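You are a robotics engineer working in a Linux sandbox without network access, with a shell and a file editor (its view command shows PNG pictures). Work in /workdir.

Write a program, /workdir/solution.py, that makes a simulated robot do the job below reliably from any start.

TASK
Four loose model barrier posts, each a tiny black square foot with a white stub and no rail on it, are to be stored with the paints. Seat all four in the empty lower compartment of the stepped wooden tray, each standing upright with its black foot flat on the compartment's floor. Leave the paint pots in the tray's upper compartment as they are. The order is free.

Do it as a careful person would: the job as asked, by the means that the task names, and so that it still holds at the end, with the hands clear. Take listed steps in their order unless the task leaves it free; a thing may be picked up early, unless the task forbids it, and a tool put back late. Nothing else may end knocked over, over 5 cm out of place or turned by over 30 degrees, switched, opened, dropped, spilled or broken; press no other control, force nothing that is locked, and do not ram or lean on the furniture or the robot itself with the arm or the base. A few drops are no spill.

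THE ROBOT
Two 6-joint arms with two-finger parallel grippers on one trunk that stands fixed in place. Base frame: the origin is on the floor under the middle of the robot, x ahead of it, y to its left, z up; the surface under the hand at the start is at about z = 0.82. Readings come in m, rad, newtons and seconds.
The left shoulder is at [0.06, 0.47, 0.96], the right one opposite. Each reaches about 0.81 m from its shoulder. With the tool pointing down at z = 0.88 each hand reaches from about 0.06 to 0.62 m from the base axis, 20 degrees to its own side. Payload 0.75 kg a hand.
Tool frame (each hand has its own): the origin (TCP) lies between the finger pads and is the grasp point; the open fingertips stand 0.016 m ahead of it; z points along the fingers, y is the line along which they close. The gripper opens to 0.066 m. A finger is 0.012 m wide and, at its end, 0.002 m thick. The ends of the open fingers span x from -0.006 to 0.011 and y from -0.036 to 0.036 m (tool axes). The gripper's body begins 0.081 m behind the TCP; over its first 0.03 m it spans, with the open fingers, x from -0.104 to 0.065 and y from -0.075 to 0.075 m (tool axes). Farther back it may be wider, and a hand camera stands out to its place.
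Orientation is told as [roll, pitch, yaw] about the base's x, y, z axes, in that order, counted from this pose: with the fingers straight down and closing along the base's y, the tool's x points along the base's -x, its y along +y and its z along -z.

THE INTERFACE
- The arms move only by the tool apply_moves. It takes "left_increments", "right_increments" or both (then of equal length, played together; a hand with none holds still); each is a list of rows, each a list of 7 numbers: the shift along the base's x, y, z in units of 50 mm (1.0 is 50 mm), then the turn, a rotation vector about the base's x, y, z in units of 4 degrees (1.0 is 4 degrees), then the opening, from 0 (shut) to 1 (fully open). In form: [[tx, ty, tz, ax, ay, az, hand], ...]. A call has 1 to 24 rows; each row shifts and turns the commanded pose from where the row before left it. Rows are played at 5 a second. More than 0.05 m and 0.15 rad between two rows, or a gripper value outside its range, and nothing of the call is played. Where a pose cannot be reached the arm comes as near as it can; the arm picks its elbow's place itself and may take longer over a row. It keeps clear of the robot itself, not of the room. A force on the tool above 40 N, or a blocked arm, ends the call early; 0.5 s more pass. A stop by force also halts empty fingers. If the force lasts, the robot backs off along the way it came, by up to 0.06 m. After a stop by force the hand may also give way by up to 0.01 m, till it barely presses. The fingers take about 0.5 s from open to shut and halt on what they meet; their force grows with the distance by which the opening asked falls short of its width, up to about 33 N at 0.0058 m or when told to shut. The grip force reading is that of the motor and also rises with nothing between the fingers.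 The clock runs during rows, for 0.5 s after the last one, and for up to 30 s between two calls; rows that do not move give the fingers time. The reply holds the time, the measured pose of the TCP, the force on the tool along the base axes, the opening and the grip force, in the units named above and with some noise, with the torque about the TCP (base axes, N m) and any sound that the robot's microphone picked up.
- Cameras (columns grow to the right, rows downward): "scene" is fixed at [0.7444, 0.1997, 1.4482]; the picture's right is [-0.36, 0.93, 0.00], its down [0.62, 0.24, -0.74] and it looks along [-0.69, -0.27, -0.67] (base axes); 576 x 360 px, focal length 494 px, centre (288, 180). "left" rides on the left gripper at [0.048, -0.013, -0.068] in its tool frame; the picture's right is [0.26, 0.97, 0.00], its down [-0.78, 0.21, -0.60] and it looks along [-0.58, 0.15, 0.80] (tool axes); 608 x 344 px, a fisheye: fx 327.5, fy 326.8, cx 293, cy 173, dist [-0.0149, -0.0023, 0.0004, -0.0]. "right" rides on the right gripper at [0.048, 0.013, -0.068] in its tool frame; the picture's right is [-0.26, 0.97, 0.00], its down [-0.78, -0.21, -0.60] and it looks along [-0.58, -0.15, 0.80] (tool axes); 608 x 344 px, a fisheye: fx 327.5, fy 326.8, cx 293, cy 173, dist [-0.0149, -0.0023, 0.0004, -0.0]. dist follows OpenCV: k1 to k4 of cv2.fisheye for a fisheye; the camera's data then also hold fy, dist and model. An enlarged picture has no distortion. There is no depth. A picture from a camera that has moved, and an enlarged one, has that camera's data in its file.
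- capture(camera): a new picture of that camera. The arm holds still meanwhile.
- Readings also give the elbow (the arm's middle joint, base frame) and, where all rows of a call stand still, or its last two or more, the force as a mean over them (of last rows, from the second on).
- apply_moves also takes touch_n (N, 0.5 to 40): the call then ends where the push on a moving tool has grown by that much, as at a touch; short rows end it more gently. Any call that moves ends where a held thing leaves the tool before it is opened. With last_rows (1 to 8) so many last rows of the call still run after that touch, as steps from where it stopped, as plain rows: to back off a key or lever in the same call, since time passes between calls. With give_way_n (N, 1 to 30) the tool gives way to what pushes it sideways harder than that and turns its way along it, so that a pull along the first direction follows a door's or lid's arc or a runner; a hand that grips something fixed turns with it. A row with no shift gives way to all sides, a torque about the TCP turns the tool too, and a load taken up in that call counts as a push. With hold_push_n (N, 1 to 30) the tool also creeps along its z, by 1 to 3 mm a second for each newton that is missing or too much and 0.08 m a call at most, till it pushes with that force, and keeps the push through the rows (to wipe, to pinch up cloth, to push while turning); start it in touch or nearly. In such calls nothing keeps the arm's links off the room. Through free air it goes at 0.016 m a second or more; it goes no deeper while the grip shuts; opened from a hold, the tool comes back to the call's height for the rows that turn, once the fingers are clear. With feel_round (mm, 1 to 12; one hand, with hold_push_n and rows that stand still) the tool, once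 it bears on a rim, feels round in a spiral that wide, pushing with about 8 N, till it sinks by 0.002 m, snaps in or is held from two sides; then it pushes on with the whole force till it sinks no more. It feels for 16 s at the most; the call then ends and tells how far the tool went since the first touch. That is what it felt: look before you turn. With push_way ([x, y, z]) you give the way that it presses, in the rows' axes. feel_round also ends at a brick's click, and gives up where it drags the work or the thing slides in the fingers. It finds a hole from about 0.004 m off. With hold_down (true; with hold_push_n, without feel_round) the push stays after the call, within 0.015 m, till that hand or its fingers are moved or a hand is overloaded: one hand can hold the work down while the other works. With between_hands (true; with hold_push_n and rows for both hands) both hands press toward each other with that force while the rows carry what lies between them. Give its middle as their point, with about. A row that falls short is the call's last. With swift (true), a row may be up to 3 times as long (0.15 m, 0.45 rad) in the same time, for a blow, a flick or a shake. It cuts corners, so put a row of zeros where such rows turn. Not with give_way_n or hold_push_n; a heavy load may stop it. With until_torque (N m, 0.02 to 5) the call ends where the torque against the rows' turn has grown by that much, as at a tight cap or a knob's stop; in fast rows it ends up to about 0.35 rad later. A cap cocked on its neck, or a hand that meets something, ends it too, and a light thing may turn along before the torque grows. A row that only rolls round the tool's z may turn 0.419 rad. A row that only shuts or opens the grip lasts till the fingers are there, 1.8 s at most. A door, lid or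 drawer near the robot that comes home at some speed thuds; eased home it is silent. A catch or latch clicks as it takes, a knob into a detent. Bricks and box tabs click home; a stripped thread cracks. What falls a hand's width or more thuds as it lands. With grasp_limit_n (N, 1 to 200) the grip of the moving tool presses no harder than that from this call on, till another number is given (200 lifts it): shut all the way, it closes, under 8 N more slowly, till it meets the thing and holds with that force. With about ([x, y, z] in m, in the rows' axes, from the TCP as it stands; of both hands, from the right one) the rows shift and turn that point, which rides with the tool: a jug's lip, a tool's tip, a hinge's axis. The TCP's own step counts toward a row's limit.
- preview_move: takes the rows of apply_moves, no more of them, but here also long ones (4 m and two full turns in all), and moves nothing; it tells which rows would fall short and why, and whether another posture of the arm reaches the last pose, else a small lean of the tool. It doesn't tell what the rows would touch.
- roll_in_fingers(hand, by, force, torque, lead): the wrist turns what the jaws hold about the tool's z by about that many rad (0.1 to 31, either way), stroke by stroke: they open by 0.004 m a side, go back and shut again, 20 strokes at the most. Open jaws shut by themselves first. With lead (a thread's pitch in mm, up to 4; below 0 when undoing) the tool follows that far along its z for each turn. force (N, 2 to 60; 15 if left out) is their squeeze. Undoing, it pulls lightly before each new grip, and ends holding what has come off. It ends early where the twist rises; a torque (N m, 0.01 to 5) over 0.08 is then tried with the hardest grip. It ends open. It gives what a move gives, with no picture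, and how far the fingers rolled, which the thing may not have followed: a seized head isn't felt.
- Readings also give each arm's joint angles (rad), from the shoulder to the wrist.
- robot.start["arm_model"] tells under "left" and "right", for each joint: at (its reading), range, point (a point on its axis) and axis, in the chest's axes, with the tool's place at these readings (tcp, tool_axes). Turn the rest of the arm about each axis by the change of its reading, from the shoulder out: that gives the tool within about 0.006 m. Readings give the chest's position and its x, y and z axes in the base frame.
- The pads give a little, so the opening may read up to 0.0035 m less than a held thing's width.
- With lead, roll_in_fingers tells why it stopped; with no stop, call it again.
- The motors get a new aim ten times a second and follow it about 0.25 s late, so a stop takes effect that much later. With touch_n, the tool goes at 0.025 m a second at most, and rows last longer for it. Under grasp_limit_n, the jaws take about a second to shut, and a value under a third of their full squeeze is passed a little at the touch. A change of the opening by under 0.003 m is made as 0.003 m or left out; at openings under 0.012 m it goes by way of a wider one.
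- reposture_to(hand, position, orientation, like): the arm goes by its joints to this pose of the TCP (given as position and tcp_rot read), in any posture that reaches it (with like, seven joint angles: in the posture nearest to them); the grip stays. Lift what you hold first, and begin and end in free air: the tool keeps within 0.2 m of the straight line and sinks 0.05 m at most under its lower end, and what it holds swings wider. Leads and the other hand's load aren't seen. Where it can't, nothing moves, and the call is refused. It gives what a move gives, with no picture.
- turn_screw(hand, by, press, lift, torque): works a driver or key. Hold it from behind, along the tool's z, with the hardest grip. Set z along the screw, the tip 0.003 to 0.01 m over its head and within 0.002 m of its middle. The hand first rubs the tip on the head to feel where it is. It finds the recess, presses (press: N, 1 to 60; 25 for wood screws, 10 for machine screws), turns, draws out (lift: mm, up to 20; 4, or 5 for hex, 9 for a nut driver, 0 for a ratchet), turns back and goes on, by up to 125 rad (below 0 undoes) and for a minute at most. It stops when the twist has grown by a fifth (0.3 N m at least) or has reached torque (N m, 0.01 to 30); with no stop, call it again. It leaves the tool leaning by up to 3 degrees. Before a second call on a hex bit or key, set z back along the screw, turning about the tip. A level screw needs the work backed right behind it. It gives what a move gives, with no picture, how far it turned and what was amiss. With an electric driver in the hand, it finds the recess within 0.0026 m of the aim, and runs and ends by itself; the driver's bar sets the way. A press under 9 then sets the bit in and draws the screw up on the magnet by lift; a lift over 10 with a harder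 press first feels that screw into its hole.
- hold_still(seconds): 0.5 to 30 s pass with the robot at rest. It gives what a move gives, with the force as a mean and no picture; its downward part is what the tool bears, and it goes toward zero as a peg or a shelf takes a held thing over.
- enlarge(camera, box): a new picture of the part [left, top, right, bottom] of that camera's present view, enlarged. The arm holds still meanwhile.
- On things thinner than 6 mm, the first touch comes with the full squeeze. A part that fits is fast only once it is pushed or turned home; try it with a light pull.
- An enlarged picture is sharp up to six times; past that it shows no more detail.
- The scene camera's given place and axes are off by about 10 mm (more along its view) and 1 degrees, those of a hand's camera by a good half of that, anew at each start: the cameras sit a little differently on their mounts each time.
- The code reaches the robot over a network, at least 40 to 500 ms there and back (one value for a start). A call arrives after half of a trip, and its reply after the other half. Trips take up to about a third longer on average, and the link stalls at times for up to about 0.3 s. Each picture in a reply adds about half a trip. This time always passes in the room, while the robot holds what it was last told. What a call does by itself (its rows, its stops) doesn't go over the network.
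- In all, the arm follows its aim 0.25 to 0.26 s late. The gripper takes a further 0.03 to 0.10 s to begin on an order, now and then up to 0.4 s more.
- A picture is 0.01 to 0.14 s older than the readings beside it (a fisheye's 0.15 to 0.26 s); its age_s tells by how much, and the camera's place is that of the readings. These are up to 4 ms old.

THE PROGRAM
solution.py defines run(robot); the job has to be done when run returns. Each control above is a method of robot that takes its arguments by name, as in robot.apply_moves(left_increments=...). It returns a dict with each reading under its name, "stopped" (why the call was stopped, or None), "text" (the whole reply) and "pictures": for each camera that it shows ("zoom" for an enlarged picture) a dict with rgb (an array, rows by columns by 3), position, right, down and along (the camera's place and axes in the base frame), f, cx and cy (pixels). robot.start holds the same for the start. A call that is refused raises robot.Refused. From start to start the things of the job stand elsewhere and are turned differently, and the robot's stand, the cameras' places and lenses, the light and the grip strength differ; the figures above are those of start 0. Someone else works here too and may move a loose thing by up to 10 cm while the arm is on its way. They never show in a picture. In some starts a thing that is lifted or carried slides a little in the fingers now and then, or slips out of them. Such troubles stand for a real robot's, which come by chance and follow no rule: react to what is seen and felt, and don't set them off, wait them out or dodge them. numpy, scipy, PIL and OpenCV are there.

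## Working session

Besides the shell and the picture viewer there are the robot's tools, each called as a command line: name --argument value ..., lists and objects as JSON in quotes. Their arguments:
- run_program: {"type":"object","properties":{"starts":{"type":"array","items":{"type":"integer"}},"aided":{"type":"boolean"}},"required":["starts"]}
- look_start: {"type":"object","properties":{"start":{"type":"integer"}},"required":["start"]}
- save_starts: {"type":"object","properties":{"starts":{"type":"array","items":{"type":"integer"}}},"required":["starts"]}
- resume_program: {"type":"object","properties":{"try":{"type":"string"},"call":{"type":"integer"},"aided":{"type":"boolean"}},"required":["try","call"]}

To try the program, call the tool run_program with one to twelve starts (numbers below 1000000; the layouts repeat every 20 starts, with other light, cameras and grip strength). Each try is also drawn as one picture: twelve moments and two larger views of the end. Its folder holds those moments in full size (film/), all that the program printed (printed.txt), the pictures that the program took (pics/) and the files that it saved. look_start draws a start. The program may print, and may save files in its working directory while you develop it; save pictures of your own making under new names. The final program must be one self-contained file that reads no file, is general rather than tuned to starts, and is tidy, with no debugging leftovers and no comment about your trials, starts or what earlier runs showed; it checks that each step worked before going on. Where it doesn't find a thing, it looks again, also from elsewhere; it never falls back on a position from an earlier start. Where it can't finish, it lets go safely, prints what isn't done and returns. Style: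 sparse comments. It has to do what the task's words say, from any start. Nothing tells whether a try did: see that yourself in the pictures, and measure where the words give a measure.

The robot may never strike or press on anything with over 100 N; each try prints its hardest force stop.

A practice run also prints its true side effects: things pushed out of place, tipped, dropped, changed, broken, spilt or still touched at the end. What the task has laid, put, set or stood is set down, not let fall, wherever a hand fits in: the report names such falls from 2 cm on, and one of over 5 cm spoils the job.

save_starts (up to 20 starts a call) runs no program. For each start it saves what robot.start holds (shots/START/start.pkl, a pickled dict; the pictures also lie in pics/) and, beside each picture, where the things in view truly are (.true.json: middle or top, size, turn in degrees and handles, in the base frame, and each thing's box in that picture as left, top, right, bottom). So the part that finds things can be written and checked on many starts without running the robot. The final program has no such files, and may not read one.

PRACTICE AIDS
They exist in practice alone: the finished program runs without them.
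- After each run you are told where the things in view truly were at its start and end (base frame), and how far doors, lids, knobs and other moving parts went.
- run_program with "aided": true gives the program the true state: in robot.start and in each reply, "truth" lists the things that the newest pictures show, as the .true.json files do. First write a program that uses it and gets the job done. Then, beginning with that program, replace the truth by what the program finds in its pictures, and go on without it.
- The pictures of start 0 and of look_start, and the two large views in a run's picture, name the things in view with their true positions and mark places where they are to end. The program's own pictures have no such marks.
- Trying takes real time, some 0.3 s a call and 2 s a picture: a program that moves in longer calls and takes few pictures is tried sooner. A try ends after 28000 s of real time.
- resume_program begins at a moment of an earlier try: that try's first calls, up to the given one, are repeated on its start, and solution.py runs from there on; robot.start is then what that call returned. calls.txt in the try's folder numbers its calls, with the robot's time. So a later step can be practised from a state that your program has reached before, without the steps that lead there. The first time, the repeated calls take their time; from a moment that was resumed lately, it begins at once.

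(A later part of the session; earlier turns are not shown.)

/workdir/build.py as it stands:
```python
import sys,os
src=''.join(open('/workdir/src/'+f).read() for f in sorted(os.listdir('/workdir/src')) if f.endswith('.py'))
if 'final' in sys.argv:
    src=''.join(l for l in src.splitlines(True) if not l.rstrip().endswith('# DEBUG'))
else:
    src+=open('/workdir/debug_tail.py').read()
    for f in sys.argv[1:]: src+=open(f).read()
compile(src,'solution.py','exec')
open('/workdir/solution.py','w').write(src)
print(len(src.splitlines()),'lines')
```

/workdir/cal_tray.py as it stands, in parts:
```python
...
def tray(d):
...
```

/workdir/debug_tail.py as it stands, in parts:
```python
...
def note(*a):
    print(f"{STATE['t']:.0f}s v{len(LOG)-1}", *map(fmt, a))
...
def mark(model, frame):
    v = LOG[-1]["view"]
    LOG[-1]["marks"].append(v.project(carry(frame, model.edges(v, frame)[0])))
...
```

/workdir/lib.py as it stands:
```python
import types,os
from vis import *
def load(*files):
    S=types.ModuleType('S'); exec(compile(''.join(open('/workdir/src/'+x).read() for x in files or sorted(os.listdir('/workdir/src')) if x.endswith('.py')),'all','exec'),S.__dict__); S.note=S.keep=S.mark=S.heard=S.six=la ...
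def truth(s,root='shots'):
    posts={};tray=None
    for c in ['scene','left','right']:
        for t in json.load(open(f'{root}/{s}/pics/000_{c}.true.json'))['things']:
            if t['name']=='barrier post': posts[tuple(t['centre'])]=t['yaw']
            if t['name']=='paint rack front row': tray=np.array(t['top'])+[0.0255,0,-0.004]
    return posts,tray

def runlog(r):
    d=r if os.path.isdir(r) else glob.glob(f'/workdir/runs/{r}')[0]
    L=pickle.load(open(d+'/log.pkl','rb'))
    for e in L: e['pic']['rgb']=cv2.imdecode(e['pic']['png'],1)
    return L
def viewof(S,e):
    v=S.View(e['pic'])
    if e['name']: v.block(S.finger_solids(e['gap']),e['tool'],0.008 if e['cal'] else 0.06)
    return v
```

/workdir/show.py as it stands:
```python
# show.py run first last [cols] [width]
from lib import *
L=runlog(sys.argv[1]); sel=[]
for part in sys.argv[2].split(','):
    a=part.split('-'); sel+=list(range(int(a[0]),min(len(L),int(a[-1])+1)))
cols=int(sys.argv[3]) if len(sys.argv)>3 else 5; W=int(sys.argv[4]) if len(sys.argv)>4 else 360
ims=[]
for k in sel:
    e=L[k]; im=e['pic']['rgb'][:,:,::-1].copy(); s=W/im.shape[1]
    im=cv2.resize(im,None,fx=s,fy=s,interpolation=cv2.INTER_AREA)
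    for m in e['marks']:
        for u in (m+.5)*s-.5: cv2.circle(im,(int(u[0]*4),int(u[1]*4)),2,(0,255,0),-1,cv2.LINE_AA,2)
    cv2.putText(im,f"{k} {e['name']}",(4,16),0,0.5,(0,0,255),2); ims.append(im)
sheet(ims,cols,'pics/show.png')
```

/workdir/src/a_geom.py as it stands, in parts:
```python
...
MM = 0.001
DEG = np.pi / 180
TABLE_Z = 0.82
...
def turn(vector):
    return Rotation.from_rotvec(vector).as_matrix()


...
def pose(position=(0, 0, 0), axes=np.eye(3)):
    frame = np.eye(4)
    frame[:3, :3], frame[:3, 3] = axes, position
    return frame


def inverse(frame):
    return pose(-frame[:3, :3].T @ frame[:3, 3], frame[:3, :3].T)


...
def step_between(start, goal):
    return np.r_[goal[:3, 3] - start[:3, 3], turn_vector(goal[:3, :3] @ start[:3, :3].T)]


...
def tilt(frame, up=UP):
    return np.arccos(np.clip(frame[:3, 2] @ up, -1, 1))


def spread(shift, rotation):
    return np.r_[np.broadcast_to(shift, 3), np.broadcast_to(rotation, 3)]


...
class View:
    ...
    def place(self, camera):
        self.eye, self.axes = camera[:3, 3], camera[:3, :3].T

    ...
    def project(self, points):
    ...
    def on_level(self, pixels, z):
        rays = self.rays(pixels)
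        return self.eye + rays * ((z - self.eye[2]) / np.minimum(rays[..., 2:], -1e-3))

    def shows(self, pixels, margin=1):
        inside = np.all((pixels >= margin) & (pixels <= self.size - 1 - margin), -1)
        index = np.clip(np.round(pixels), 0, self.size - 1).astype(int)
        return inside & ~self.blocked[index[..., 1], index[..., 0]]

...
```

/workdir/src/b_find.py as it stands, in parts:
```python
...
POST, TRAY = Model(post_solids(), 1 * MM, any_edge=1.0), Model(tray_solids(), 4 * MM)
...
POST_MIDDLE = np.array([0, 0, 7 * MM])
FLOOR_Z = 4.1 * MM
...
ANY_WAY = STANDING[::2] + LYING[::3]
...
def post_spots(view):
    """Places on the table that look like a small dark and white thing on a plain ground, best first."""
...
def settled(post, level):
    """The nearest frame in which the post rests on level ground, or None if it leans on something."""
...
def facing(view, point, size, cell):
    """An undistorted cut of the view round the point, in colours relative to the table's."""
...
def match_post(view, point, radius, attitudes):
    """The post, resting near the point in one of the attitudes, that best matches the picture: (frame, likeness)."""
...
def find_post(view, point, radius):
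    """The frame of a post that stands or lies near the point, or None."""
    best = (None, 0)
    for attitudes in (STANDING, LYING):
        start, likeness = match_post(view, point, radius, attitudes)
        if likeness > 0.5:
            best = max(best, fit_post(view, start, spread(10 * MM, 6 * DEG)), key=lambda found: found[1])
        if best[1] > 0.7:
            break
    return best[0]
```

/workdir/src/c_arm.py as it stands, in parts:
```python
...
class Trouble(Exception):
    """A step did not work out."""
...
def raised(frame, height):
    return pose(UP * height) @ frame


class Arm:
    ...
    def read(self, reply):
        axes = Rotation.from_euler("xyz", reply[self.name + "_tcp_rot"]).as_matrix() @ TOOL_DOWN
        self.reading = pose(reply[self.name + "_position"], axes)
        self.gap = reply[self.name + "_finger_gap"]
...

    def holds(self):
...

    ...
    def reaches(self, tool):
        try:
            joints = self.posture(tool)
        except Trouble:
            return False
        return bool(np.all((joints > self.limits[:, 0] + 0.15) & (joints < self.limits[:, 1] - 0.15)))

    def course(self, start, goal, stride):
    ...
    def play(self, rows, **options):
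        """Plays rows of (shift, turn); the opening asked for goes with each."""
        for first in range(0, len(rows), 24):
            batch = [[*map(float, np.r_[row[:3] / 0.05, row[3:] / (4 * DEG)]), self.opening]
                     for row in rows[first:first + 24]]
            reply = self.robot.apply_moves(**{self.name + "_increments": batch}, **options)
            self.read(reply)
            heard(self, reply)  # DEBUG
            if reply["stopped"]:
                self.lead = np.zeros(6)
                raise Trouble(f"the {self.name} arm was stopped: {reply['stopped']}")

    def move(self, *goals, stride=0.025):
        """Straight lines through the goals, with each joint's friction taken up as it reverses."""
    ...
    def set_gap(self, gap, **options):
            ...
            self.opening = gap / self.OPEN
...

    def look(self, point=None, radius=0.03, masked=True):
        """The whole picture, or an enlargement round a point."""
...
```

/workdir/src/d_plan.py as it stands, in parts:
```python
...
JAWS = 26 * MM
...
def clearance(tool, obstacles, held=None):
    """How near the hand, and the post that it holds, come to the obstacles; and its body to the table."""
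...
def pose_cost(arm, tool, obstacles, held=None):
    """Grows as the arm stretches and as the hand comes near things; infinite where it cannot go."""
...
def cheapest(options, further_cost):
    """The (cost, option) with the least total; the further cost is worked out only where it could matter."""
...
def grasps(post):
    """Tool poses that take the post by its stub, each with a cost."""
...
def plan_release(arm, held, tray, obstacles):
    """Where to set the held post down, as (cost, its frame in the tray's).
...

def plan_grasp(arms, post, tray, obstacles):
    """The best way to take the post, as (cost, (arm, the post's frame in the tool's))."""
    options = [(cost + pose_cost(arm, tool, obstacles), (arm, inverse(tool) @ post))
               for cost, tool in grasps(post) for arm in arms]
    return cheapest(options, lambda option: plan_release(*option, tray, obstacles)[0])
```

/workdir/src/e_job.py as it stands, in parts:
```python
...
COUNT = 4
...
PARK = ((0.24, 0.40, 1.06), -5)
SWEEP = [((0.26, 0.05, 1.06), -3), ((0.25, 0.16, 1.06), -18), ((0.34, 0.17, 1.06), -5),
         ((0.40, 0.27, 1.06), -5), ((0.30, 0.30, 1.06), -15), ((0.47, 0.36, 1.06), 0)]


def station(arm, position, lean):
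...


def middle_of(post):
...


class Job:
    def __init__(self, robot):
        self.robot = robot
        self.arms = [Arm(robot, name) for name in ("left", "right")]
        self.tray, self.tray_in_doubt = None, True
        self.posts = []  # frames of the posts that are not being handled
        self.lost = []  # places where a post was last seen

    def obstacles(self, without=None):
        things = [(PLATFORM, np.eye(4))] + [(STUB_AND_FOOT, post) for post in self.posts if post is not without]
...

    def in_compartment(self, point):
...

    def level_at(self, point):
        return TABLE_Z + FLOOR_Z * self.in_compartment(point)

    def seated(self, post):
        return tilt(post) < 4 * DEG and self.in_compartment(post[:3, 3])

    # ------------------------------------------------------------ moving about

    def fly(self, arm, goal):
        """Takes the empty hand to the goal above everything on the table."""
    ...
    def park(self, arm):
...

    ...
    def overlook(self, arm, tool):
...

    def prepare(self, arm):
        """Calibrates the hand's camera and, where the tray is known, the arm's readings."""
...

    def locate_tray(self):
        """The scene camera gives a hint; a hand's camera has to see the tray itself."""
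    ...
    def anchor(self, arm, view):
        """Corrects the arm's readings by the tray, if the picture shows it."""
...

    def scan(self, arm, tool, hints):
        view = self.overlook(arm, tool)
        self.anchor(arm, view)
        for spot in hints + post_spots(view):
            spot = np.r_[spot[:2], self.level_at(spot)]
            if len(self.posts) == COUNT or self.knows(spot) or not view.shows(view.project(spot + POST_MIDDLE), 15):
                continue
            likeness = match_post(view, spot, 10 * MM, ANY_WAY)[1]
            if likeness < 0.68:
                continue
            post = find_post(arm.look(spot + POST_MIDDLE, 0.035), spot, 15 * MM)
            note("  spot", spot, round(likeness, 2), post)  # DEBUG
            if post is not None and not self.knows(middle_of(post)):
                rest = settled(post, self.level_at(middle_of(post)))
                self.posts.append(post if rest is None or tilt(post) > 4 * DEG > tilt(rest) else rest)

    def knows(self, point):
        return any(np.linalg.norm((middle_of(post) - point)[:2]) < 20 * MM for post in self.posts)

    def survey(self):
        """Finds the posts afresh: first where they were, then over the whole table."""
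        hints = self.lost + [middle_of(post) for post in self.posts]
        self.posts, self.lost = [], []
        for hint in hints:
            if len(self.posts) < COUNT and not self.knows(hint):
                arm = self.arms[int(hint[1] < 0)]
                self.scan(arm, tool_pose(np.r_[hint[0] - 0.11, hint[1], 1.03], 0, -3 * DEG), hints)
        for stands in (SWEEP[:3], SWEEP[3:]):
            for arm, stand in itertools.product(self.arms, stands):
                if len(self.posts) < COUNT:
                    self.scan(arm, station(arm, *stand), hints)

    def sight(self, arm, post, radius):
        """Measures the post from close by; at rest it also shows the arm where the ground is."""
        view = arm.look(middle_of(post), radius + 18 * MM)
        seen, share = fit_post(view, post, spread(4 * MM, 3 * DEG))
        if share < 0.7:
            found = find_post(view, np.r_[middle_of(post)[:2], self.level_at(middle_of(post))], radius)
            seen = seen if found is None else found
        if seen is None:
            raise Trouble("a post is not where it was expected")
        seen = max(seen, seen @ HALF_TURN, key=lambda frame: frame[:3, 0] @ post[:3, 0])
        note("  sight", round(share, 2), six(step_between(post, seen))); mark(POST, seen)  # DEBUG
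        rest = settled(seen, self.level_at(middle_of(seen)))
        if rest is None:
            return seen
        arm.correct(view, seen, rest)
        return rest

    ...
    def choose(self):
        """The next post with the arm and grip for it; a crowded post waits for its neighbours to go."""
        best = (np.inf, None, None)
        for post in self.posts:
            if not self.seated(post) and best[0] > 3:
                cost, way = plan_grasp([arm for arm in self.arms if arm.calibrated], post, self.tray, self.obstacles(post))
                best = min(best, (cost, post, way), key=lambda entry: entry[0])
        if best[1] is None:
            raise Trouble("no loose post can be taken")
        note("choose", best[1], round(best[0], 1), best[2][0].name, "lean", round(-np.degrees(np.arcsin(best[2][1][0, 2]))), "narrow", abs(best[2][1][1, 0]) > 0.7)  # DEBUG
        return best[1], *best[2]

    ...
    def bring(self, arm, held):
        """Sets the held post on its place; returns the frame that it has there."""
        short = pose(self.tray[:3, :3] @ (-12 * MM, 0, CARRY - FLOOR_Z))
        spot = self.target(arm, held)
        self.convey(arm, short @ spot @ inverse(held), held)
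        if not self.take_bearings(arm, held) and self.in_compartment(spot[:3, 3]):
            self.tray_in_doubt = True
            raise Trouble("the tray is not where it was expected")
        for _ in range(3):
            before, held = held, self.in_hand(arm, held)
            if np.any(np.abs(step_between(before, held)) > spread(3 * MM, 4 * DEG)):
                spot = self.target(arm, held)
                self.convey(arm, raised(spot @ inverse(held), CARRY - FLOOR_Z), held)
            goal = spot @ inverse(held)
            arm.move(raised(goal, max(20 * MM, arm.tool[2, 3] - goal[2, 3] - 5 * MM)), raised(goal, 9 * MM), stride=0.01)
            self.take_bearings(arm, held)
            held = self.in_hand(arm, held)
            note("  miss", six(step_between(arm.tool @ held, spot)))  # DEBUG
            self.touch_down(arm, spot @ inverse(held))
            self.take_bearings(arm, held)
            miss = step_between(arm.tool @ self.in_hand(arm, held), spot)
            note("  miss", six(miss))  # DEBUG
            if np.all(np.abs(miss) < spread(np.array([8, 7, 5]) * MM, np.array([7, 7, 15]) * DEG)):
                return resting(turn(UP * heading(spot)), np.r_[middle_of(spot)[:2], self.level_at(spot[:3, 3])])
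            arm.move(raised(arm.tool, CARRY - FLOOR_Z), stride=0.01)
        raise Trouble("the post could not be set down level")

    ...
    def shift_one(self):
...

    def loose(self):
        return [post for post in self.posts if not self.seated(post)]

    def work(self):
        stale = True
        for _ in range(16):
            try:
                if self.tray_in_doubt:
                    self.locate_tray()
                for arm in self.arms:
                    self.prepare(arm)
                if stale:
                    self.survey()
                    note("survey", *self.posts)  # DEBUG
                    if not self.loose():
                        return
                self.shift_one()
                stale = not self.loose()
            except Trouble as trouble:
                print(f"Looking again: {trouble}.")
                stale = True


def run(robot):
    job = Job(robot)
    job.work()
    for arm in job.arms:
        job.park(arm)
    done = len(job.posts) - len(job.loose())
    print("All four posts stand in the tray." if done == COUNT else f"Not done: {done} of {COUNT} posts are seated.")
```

View /workdir/pics/show.png

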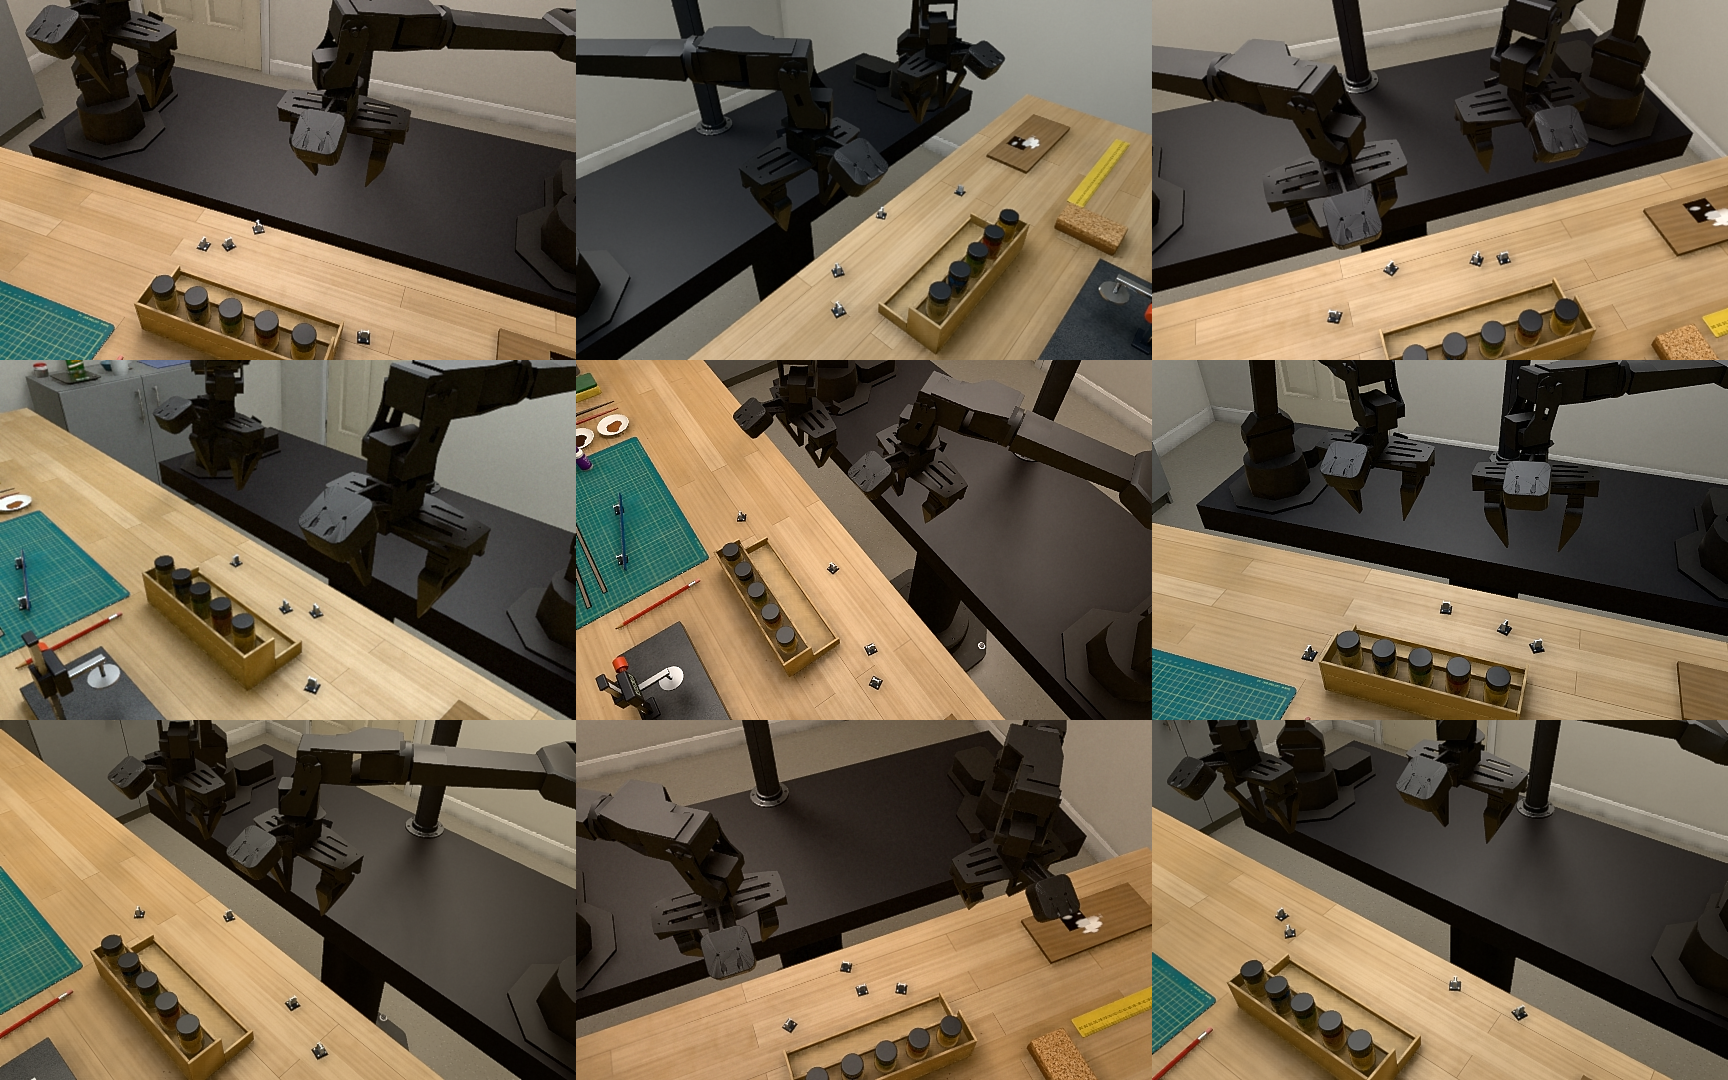

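```bash
cd /workdir && python3 - <<'E'
import re
p='src/e_job.py'; s=open(p).read()
s=s.replace('''SWEEP = [((0.26, 0.05, 1.06), -3), ((0.25, 0.16, 1.06), -18), ((0.34, 0.17, 1.06), -5),
         ((0.40, 0.27, 1.06), -5), ((0.30, 0.30, 1.06), -15), ((0.47, 0.36, 1.06), 0)]
''','''SWEEP = [((0.26, 0.05, 1.06), -3), ((0.25, 0.05, 1.06), -20), ((0.33, 0.15, 1.06), -5), ((0.25, 0.22, 1.06), -15),
         ((0.40, 0.25, 1.06), -5), ((0.30, 0.34, 1.06), -15), ((0.47, 0.34, 1.06), 0)]
CLOSER_SWEEP = [((x - 0.02, y + 0.04, z - 0.04), lean - 4) for (x, y, z), lean in SWEEP]
''')
a=s.index('    def scan(self'); b=s.index('    def knows(')
s=s[:a]+'''    def scan(self, arm, tool, hints, least_likeness):
        view = self.overlook(arm, tool)
        self.anchor(arm, view)
        for spot in hints + post_spots(view):
            spot = self.ground_under(spot)
            if len(self.posts) == COUNT or self.knows(spot) or not view.shows(view.project(spot + POST_MIDDLE), 8):
                continue
            match, likeness = match_post(view, spot, 20 * MM, ANY_WAY)
            spot = self.ground_under(view.on_level(view.project(middle_of(match)), spot[2] + POST_MIDDLE[2]))
            if likeness < least_likeness or self.knows(spot):
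                continue
            close = arm.look(spot + POST_MIDDLE, 0.04)
            post = find_post(close, spot, 12 * MM)
            note("  spot", spot, round(likeness, 2), post)  # DEBUG
            if post is not None and not self.knows(middle_of(post)):
                rest = settled(post, self.ground_under(middle_of(post))[2])
                self.posts.append(post if rest is None or tilt(post) > 4 * DEG > tilt(rest) else rest)

'''+s[b:]
s=s.replace('''    def level_at(self, point):
        return TABLE_Z + FLOOR_Z * self.in_compartment(point)
''','''    def ground_under(self, point):
        return np.r_[point[:2], TABLE_Z + FLOOR_Z * self.in_compartment(point)]
''')
s=s.replace('''0, -3 * DEG), hints)
        for stands in (SWEEP[:3], SWEEP[3:]):
            for arm, stand in itertools.product(self.arms, stands):
                if len(self.posts) < COUNT:
                    self.scan(arm, station(arm, *stand), hints)
''','''0, -3 * DEG), hints, 0.7)
        for stands, least_likeness in ((SWEEP[:3], 0.72), (SWEEP[3:], 0.72), (CLOSER_SWEEP, 0.55)):
            for arm, stand in itertools.product(self.arms, stands):
                if len(self.posts) < COUNT:
                    self.scan(arm, station(arm, *stand), hints, least_likeness)
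''')
s=s.replace("np.r_[middle_of(post)[:2], self.level_at(middle_of(post))]","self.ground_under(middle_of(post))")
s=s.replace("settled(seen, self.level_at(middle_of(seen)))","settled(seen, self.ground_under(middle_of(seen))[2])")
s=s.replace("np.r_[middle_of(spot)[:2], self.level_at(spot[:3, 3])]","self.ground_under(middle_of(spot))")
assert 'level_at' not in s
open(p,'w').write(s)
p='src/b_find.py'; s=open(p).read()
s=s.replace("if likeness > 0.5:","if likeness > 0.4:")
open(p,'w').write(s)
E
cat > e6.py <<'E'

def _run(robot):
    job = Job(robot)
    job.locate_tray()
    for arm in job.arms: job.prepare(arm)
    arm = job.arms[1]
    for stand in SWEEP[2:] + CLOSER_SWEEP[4:]:
        view = job.overlook(arm, station(arm, *stand))
        job.anchor(arm, view)
        for spot in post_spots(view):
            if spot[0] < job.tray[0,3] + 0.08 or not view.shows(view.project(spot + POST_MIDDLE), 8): continue
            match, likeness = match_post(view, spot, 20 * MM, ANY_WAY)
            spot = job.ground_under(view.on_level(view.project(middle_of(match)), spot[2] + POST_MIDDLE[2]))
            if likeness < 0.55: continue
            close = arm.look(spot + POST_MIDDLE, 0.04)
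            post = find_post(close, spot, 12 * MM)
            if post is not None: mark(POST, post)
            note("spot", spot, round(likeness, 2), post)
E
python3 build.py e6.py
```

```text
1147 lines
```

run_program --starts '[4]' --aided true

```text
start 4: the program ran to its end; ended at 124 s after 47 calls; force stops 0; side effects: none; picture: runs/012_start4/film.png
truly, at the start (base frame, m): barrier post middle [0.32, 0.267, 0.829], turned 160.0 degrees; paint rack front row top [0.374, 0.0, 0.824], turned -90.0 degrees; barrier post middle [0.313, 0.17, 0.829], turned -131.0 degrees; barrier post middle [0.318, 0.035, 0.829], turned -91.0 degrees; barrier post middle [0.293, -0.093, 0.829], turned 125.0 degrees; slate blue pot lid middle [0.428, -0.052, 0.908], turned -79.0 degrees; moss green pot lid middle [0.428, 0.0, 0.908], turned -86.0 degrees; dusty sand pot lid middle [0.428, -0.104, 0.908], turned -102.0 degrees; red oxide pot lid middle [0.428, 0.052, 0.908], turned -93.0 degrees; slate blue paint pot middle [0.427, -0.052, 0.885], turned -79.0 degrees; moss green paint pot middle [0.427, 0.0, 0.885], turned -86.0 degrees; dusty sand paint pot middle [0.427, -0.104, 0.885], turned -102.0 degrees; red oxide paint pot middle [0.427, 0.052, 0.885], turned -93.0 degrees; yellow ochre pot lid middle [0.428, 0.104, 0.908], turned -100.0 degrees; paint rack middle [0.4, 0.0, 0.852], turned -90.0 degrees; yellow ochre paint pot middle [0.427, 0.104, 0.885], turned -100.0 degrees
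truly, at the end (base frame, m): barrier post middle [0.32, 0.267, 0.829], turned 160.0 degrees; paint rack front row top [0.374, 0.0, 0.824], turned -90.0 degrees; barrier post middle [0.313, 0.17, 0.829], turned -131.0 degrees; barrier post middle [0.318, 0.035, 0.829], turned -91.0 degrees; barrier post middle [0.293, -0.093, 0.829], turned 125.0 degrees; glued barrier post middle [0.58, -0.408, 0.832], turned -100.0 degrees; glued barrier rail middle [0.59, -0.341, 0.836], turned -106.0 degrees; cutting mat middle [0.615, -0.4, 0.821], turned -90.0 degrees; diorama base board middle [0.31, 0.48, 0.824], turned -90.0 degrees; super glue cap middle [0.6, -0.585, 0.895], turned -105.0 degrees; barrier rail middle [0.672, -0.325, 0.825], turned -89.0 degrees; dusty sand pot lid middle [0.428, -0.104, 0.908], turned -102.0 degrees; dusty sand paint pot middle [0.427, -0.104, 0.885], turned -102.0 degrees; barrier rail middle [0.704, -0.31, 0.825], turned -91.0 degrees; pencil middle [0.59, -0.135, 0.824], turned 2.0 degrees; slate blue pot lid middle [0.428, -0.052, 0.908], turned -79.0 degrees
5s v-1 scene tray <394 -10 815 h1 t0.3> 0.8139
20s v1 calib left 0.99 [4.9 0.8 -6.5 -0.1 -0.0 0.1]
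20s v2 hand tray <416 16 823 h2 t3.5> 0.9389
30s v3 calib right 0.99 [8.9 -0.8 -7.4 -0.1 0.0 0.2]
30s v4   anchor 0.95 change [1.1 1.4 1.5 1.2 0.7 0.0] error [1.1 1.4 1.5 1.2 0.7 0.0]
36s v5   anchor 0.93 change [1.2 1.1 -0.1 -0.1 -0.6 -0.0] error [2.3 2.4 1.4 1.1 0.1 0.0]
36s v6 spot [698  -2 820] 0.6 None
36s v7 spot [ 616 -332  820] 0.55 None
36s v8 spot [698 -49 820] 0.6 None
36s v9 spot [ 630 -245  820] 0.58 None
51s v10   anchor 0.97 change [1.7 -1.7 -0.0 -0.0 0.1 -0.1] error [4.1 0.8 1.4 1.1 0.2 -0.1]
51s v11 spot [ 571 -434  820] 0.59 None
57s v12   anchor 0.93 change [0.3 1.2 -1.4 0.1 -0.7 0.2] error [4.4 1.9 -0.0 1.2 -0.5 0.1]
57s v13 spot [ 633 -246  820] 0.57 None
57s v14 spot [ 633 -247  820] 0.58 None
57s v15 spot [ 617 -312  820] 0.58 None
69s v16   anchor 0.99 change [1.6 -2.0 2.0 -0.4 0.1 -0.2] error [6.0 -0.1 2.0 0.7 -0.4 -0.2]
69s v17 spot [ 588 -434  820] 0.63 None
69s v18 spot [ 570 -434  820] 0.65 None
69s v19 spot [ 636 -245  820] 0.62 None
69s v20 spot [ 610 -352  820] 0.59 None
69s v21 spot [ 627 -243  820] 0.6 None
69s v22 spot [ 619 -248  820] 0.57 None
88s v23   anchor failed
97s v24   anchor 0.96 change [-0.8 1.4 -1.5 0.3 -0.1 0.1] error [5.1 1.4 0.5 1.0 -0.5 -0.0]
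97s v25 spot [ 587 -434  820] 0.57 None
97s v26 spot [ 587 -439  820] 0.64 None
97s v27 spot [ 636 -247  820] 0.59 None
97s v28 spot [ 636 -246  820] 0.6 None
97s v29 spot [ 618 -320  820] 0.57 None
97s v30 spot [ 609 -352  820] 0.56 None
117s v31   anchor failed
120s v32   anchor failed
120s v33 spot [ 741 -262  820] 0.57 None
cpu 78
```

```bash
cd /workdir && python3 show.py runs/012_start4 6-9,11,13-15,17-22,25-30,33 7 250
```

```text
(no output)
```

View /workdir/pics/show.png

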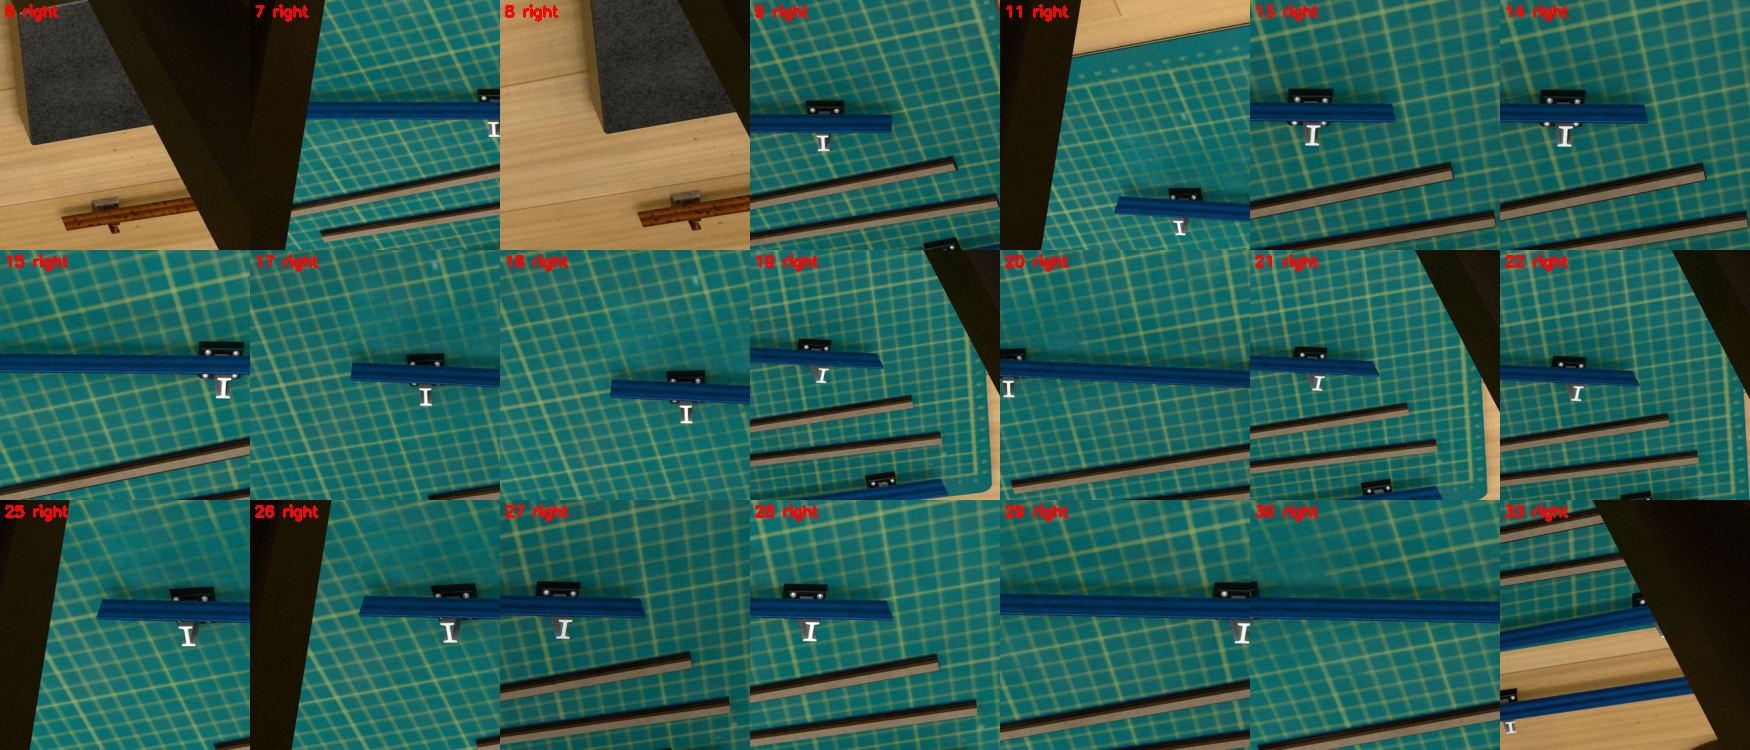

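```bash
cd /workdir && cat >> src/b_find.py <<'E'


def has_rail(view, point):
    """Whether the vivid blue of a barrier rail lies across this place."""
    red, green, blue = facing(view, point, 36, 1 * MM).rgb.transpose(2, 0, 1)
    return np.mean((blue > 0.5) & (blue > 2 * green) & (blue > 6 * red)) > 0.05
E
cat > q13.py <<'E'
from lib import *
S=load(); MM=1e-3
def frac(view,point):
    red, green, blue = S.facing(view, point, 36, 1 * MM).rgb.transpose(2, 0, 1)
    return np.mean((blue > 0.5) & (blue > 2 * green) & (blue > 6 * red))
for r in ('012_start4','011_start2','011_start9','011_start12'):
    L=runlog('runs/'+r)
    print(r,[round(frac(viewof(S,e),e['point']),2) for e in L if e['tag']=='zoom'])
E
python3 q13.py
```

```text
012_start4 [np.float64(0.0), np.float64(0.22), np.float64(0.0), np.float64(0.15), np.float64(0.18), np.float64(0.15), np.float64(0.15), np.float64(0.19), np.float64(0.18), np.float64(0.16), np.float64(0.16), np.float64(0.21), np.float64(0.15), np.float64(0.17), np.float64(0.2), np.float64(0.16), np.float64(0.17), np.float64(0.16), np.float64(0.22), np.float64(0.21), np.float64(0.23)]
011_start2 [np.float64(0.0), np.float64(0.0), np.float64(0.0), np.float64(0.0), np.float64(0.0), np.float64(0.0), np.float64(0.0), np.float64(0.0), np.float64(0.0), np.float64(0.0), np.float64(0.04), np.float64(0.0), np.float64(0.0), np.float64(0.0), np.float64(0.0), np.float64(0.02), np.float64(0.03), np.float64(0.03), np.float64(0.0), np.float64(0.0), np.float64(0.0), np.float64(0.0), np.float64(0.02), np.float64(0.03), np.float64(0.03), np.float64(0.03), np.float64(0.01), np.float64(0.0), np.float64(0.0), np.float64(0.0), np.float64(0.0)]
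011_start9 [np.float64(0.0), np.float64(0.0), np.float64(0.0), np.float64(0.0), np.float64(0.0), np.float64(0.0), np.float64(0.0), np.float64(0.0), np.float64(0.0), np.float64(0.0), np.float64(0.0), np.float64(0.04), np.float64(0.0), np.float64(0.0), np.float64(0.0), np.float64(0.0), np.float64(0.02), np.float64(0.03), np.float64(0.02), np.float64(0.02), np.float64(0.0), np.float64(0.0), np.float64(0.0), np.float64(0.0), np.float64(0.0), np.float64(0.01), np.float64(0.01), np.float64(0.02), np.float64(0.0), np.float64(0.0), np.float64(0.0), np.float64(0.0), np.float64(0.0), np.float64(0.0), np.float64(0.04), np.float64(0.0), np.float64(0.0), np.float64(0.0), np.float64(0.0)]
011_start12 [np.float64(0.0), np.float64(0.0), np.float64(0.0), np.float64(0.0), np.float64(0.0), np.float64(0.0), np.float64(0.0), np.float64(0.0), np.float64(0.0), np.float64(0.0), np.float64(0.0), np.float64(0.0), np.float64(0.0), np.float64(0.0), np.float64(0.0), np.float64(0.0), np.float64(0.0), np.float64(0.0), np.float64(0.0), np.float64(0.0), np.float64(0.0), np.float64(0.0), np.float64(0.0), np.float64(0.0), np.float64(0.0), np.float64(0.0), np.float64(0.0), np.float64(0.0), np.float64(0.0), np.float64(0.0), np.float64(0.01), np.float64(0.0), np.float64(0.0), np.float64(0.0), np.float64(0.0), np.float64(0.0), np.float64(0.0)]
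```

```bash
cd /workdir && python3 - <<'E'
p='src/b_find.py'; s=open(p).read()
s=s.replace("(blue > 6 * red)) > 0.05","(blue > 6 * red)) > 0.08")
open(p,'w').write(s)

p='src/c_arm.py'; s=open(p).read()
s=s.replace('''            reply = self.robot.apply_moves(**{self.name + "_increments": batch}, **options)
''','''            try:
                reply = self.robot.apply_moves(**{self.name + "_increments": batch}, **options)
            except self.robot.Refused as refusal:
                raise Trouble(f"a move of the {self.name} arm was refused: {refusal}") from refusal
''')
open(p,'w').write(s)

p='src/d_plan.py'; s=open(p).read()
a=s.index('def plan_grasp')
s=s[:a]+'''def plan_grasp(arms, post, tray, obstacles, failed):
    """The best way to take the post, as (cost, (arm, the post's frame in the tool's)); shuns what has failed."""
    options = []
    for (cost, tool), arm in itertools.product(grasps(post), arms):
        repeats = sum(arm is other and np.all(np.abs(step_between(tool, tried)) < spread(10 * MM, 10 * DEG))
                      for other, tried in failed)
        options.append((cost + 8 * repeats + pose_cost(arm, tool, obstacles), (arm, inverse(tool) @ post)))
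    return cheapest(options, lambda option: plan_release(*option, tray, obstacles)[0])
'''
open(p,'w').write(s)

p='src/e_job.py'; s=open(p).read()
s=s.replace('''        self.lost = []  # places where a post was last seen
''','''        self.lost = []  # places where a post was last seen
        self.failed = []  # (arm, tool pose) of the grips that ended in trouble
''')
s=s.replace('''            post = find_post(close, spot, 12 * MM)
''','''            post = None if has_rail(close, spot + POST_MIDDLE) else find_post(close, spot, 12 * MM)
''')
s=s.replace('''        best = (np.inf, None, None)
        for post in self.posts:
            if not self.seated(post) and best[0] > 3:
                cost, way = plan_grasp([arm for arm in self.arms if arm.calibrated], post, self.tray, self.obstacles(post))
''','''        arms, best = [arm for arm in self.arms if arm.calibrated], (np.inf, None, None)
        for post in self.loose():
            if best[0] > 3:
                cost, way = plan_grasp(arms, post, self.tray, self.obstacles(post), self.failed)
''')
s=s.replace('''        except Trouble:
            if arm.holds():
''','''        except Trouble:
            self.failed.append((arm, post @ inverse(held)))
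            if arm.holds():
''')
a=s.index('    def loose(self)')
s=s[:a]+'''    def work(self):
        """Goes on until a fresh look finds no loose post; any trouble leads to a fresh look, too."""
        for _ in range(12):
            try:
                if self.tray_in_doubt:
                    self.locate_tray()
                for arm in self.arms:
                    self.prepare(arm)
                self.survey()
                note("survey", *self.posts)  # DEBUG
                if not self.loose():
                    return
                for _ in range(2 * COUNT):
                    if self.loose():
                        self.shift_one()
            except Trouble as trouble:
                print(f"Looking again: {trouble}.")

    def finish(self):
        for arm in self.arms:
            try:
                self.park(arm)
            except Trouble as trouble:
                print(f"Not parked: {trouble}.")
        seated = len(self.posts) - len(self.loose())
        if seated == COUNT:
            print("All four posts stand in the tray's lower compartment.")
        else:
            print(f"Not done: {seated} of {COUNT} posts are seated, {len(self.loose())} could not be seated "
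                  f"and {COUNT - len(self.posts)} were not found.")


def run(robot):
    job = Job(robot)
    job.work()
    job.finish()
'''
s=s.replace('''        return tilt(post) < 4 * DEG and self.in_compartment(post[:3, 3])
''','''        return tilt(post) < 4 * DEG and self.in_compartment(post[:3, 3])

    def loose(self):
        return [post for post in self.posts if not self.seated(post)]
''')
open(p,'w').write(s)
E
cat > e7.py <<'E'

_bring = Job.bring
DROPS = [(0, 1, 0, -60), (0, 1, 0, 45), (1, 0, 0, 50), (1, 0, 0, -50)]
def bring(self, arm, held):
    if DROPS:
        *axis, angle = DROPS.pop(0)
        for k in (1, 0.85, 0.7):
            t = raised(arm.tool, 0.0 if axis[1] else 0.02) @ pose(axes=turn(np.array(axis) * angle * k * DEG))
            if arm.reaches(t) and clearance(t, self.obstacles(), held) > 8 * MM:
                note("DROP", axis, angle * k)
                arm.move(t, stride=0.02)
                arm.set_gap(JAWS)
                raise Trouble("dropped on purpose")
    return _bring(self, arm, held)
Job.bring = bring
E
python3 build.py e7.py
```

```text
1167 lines
```

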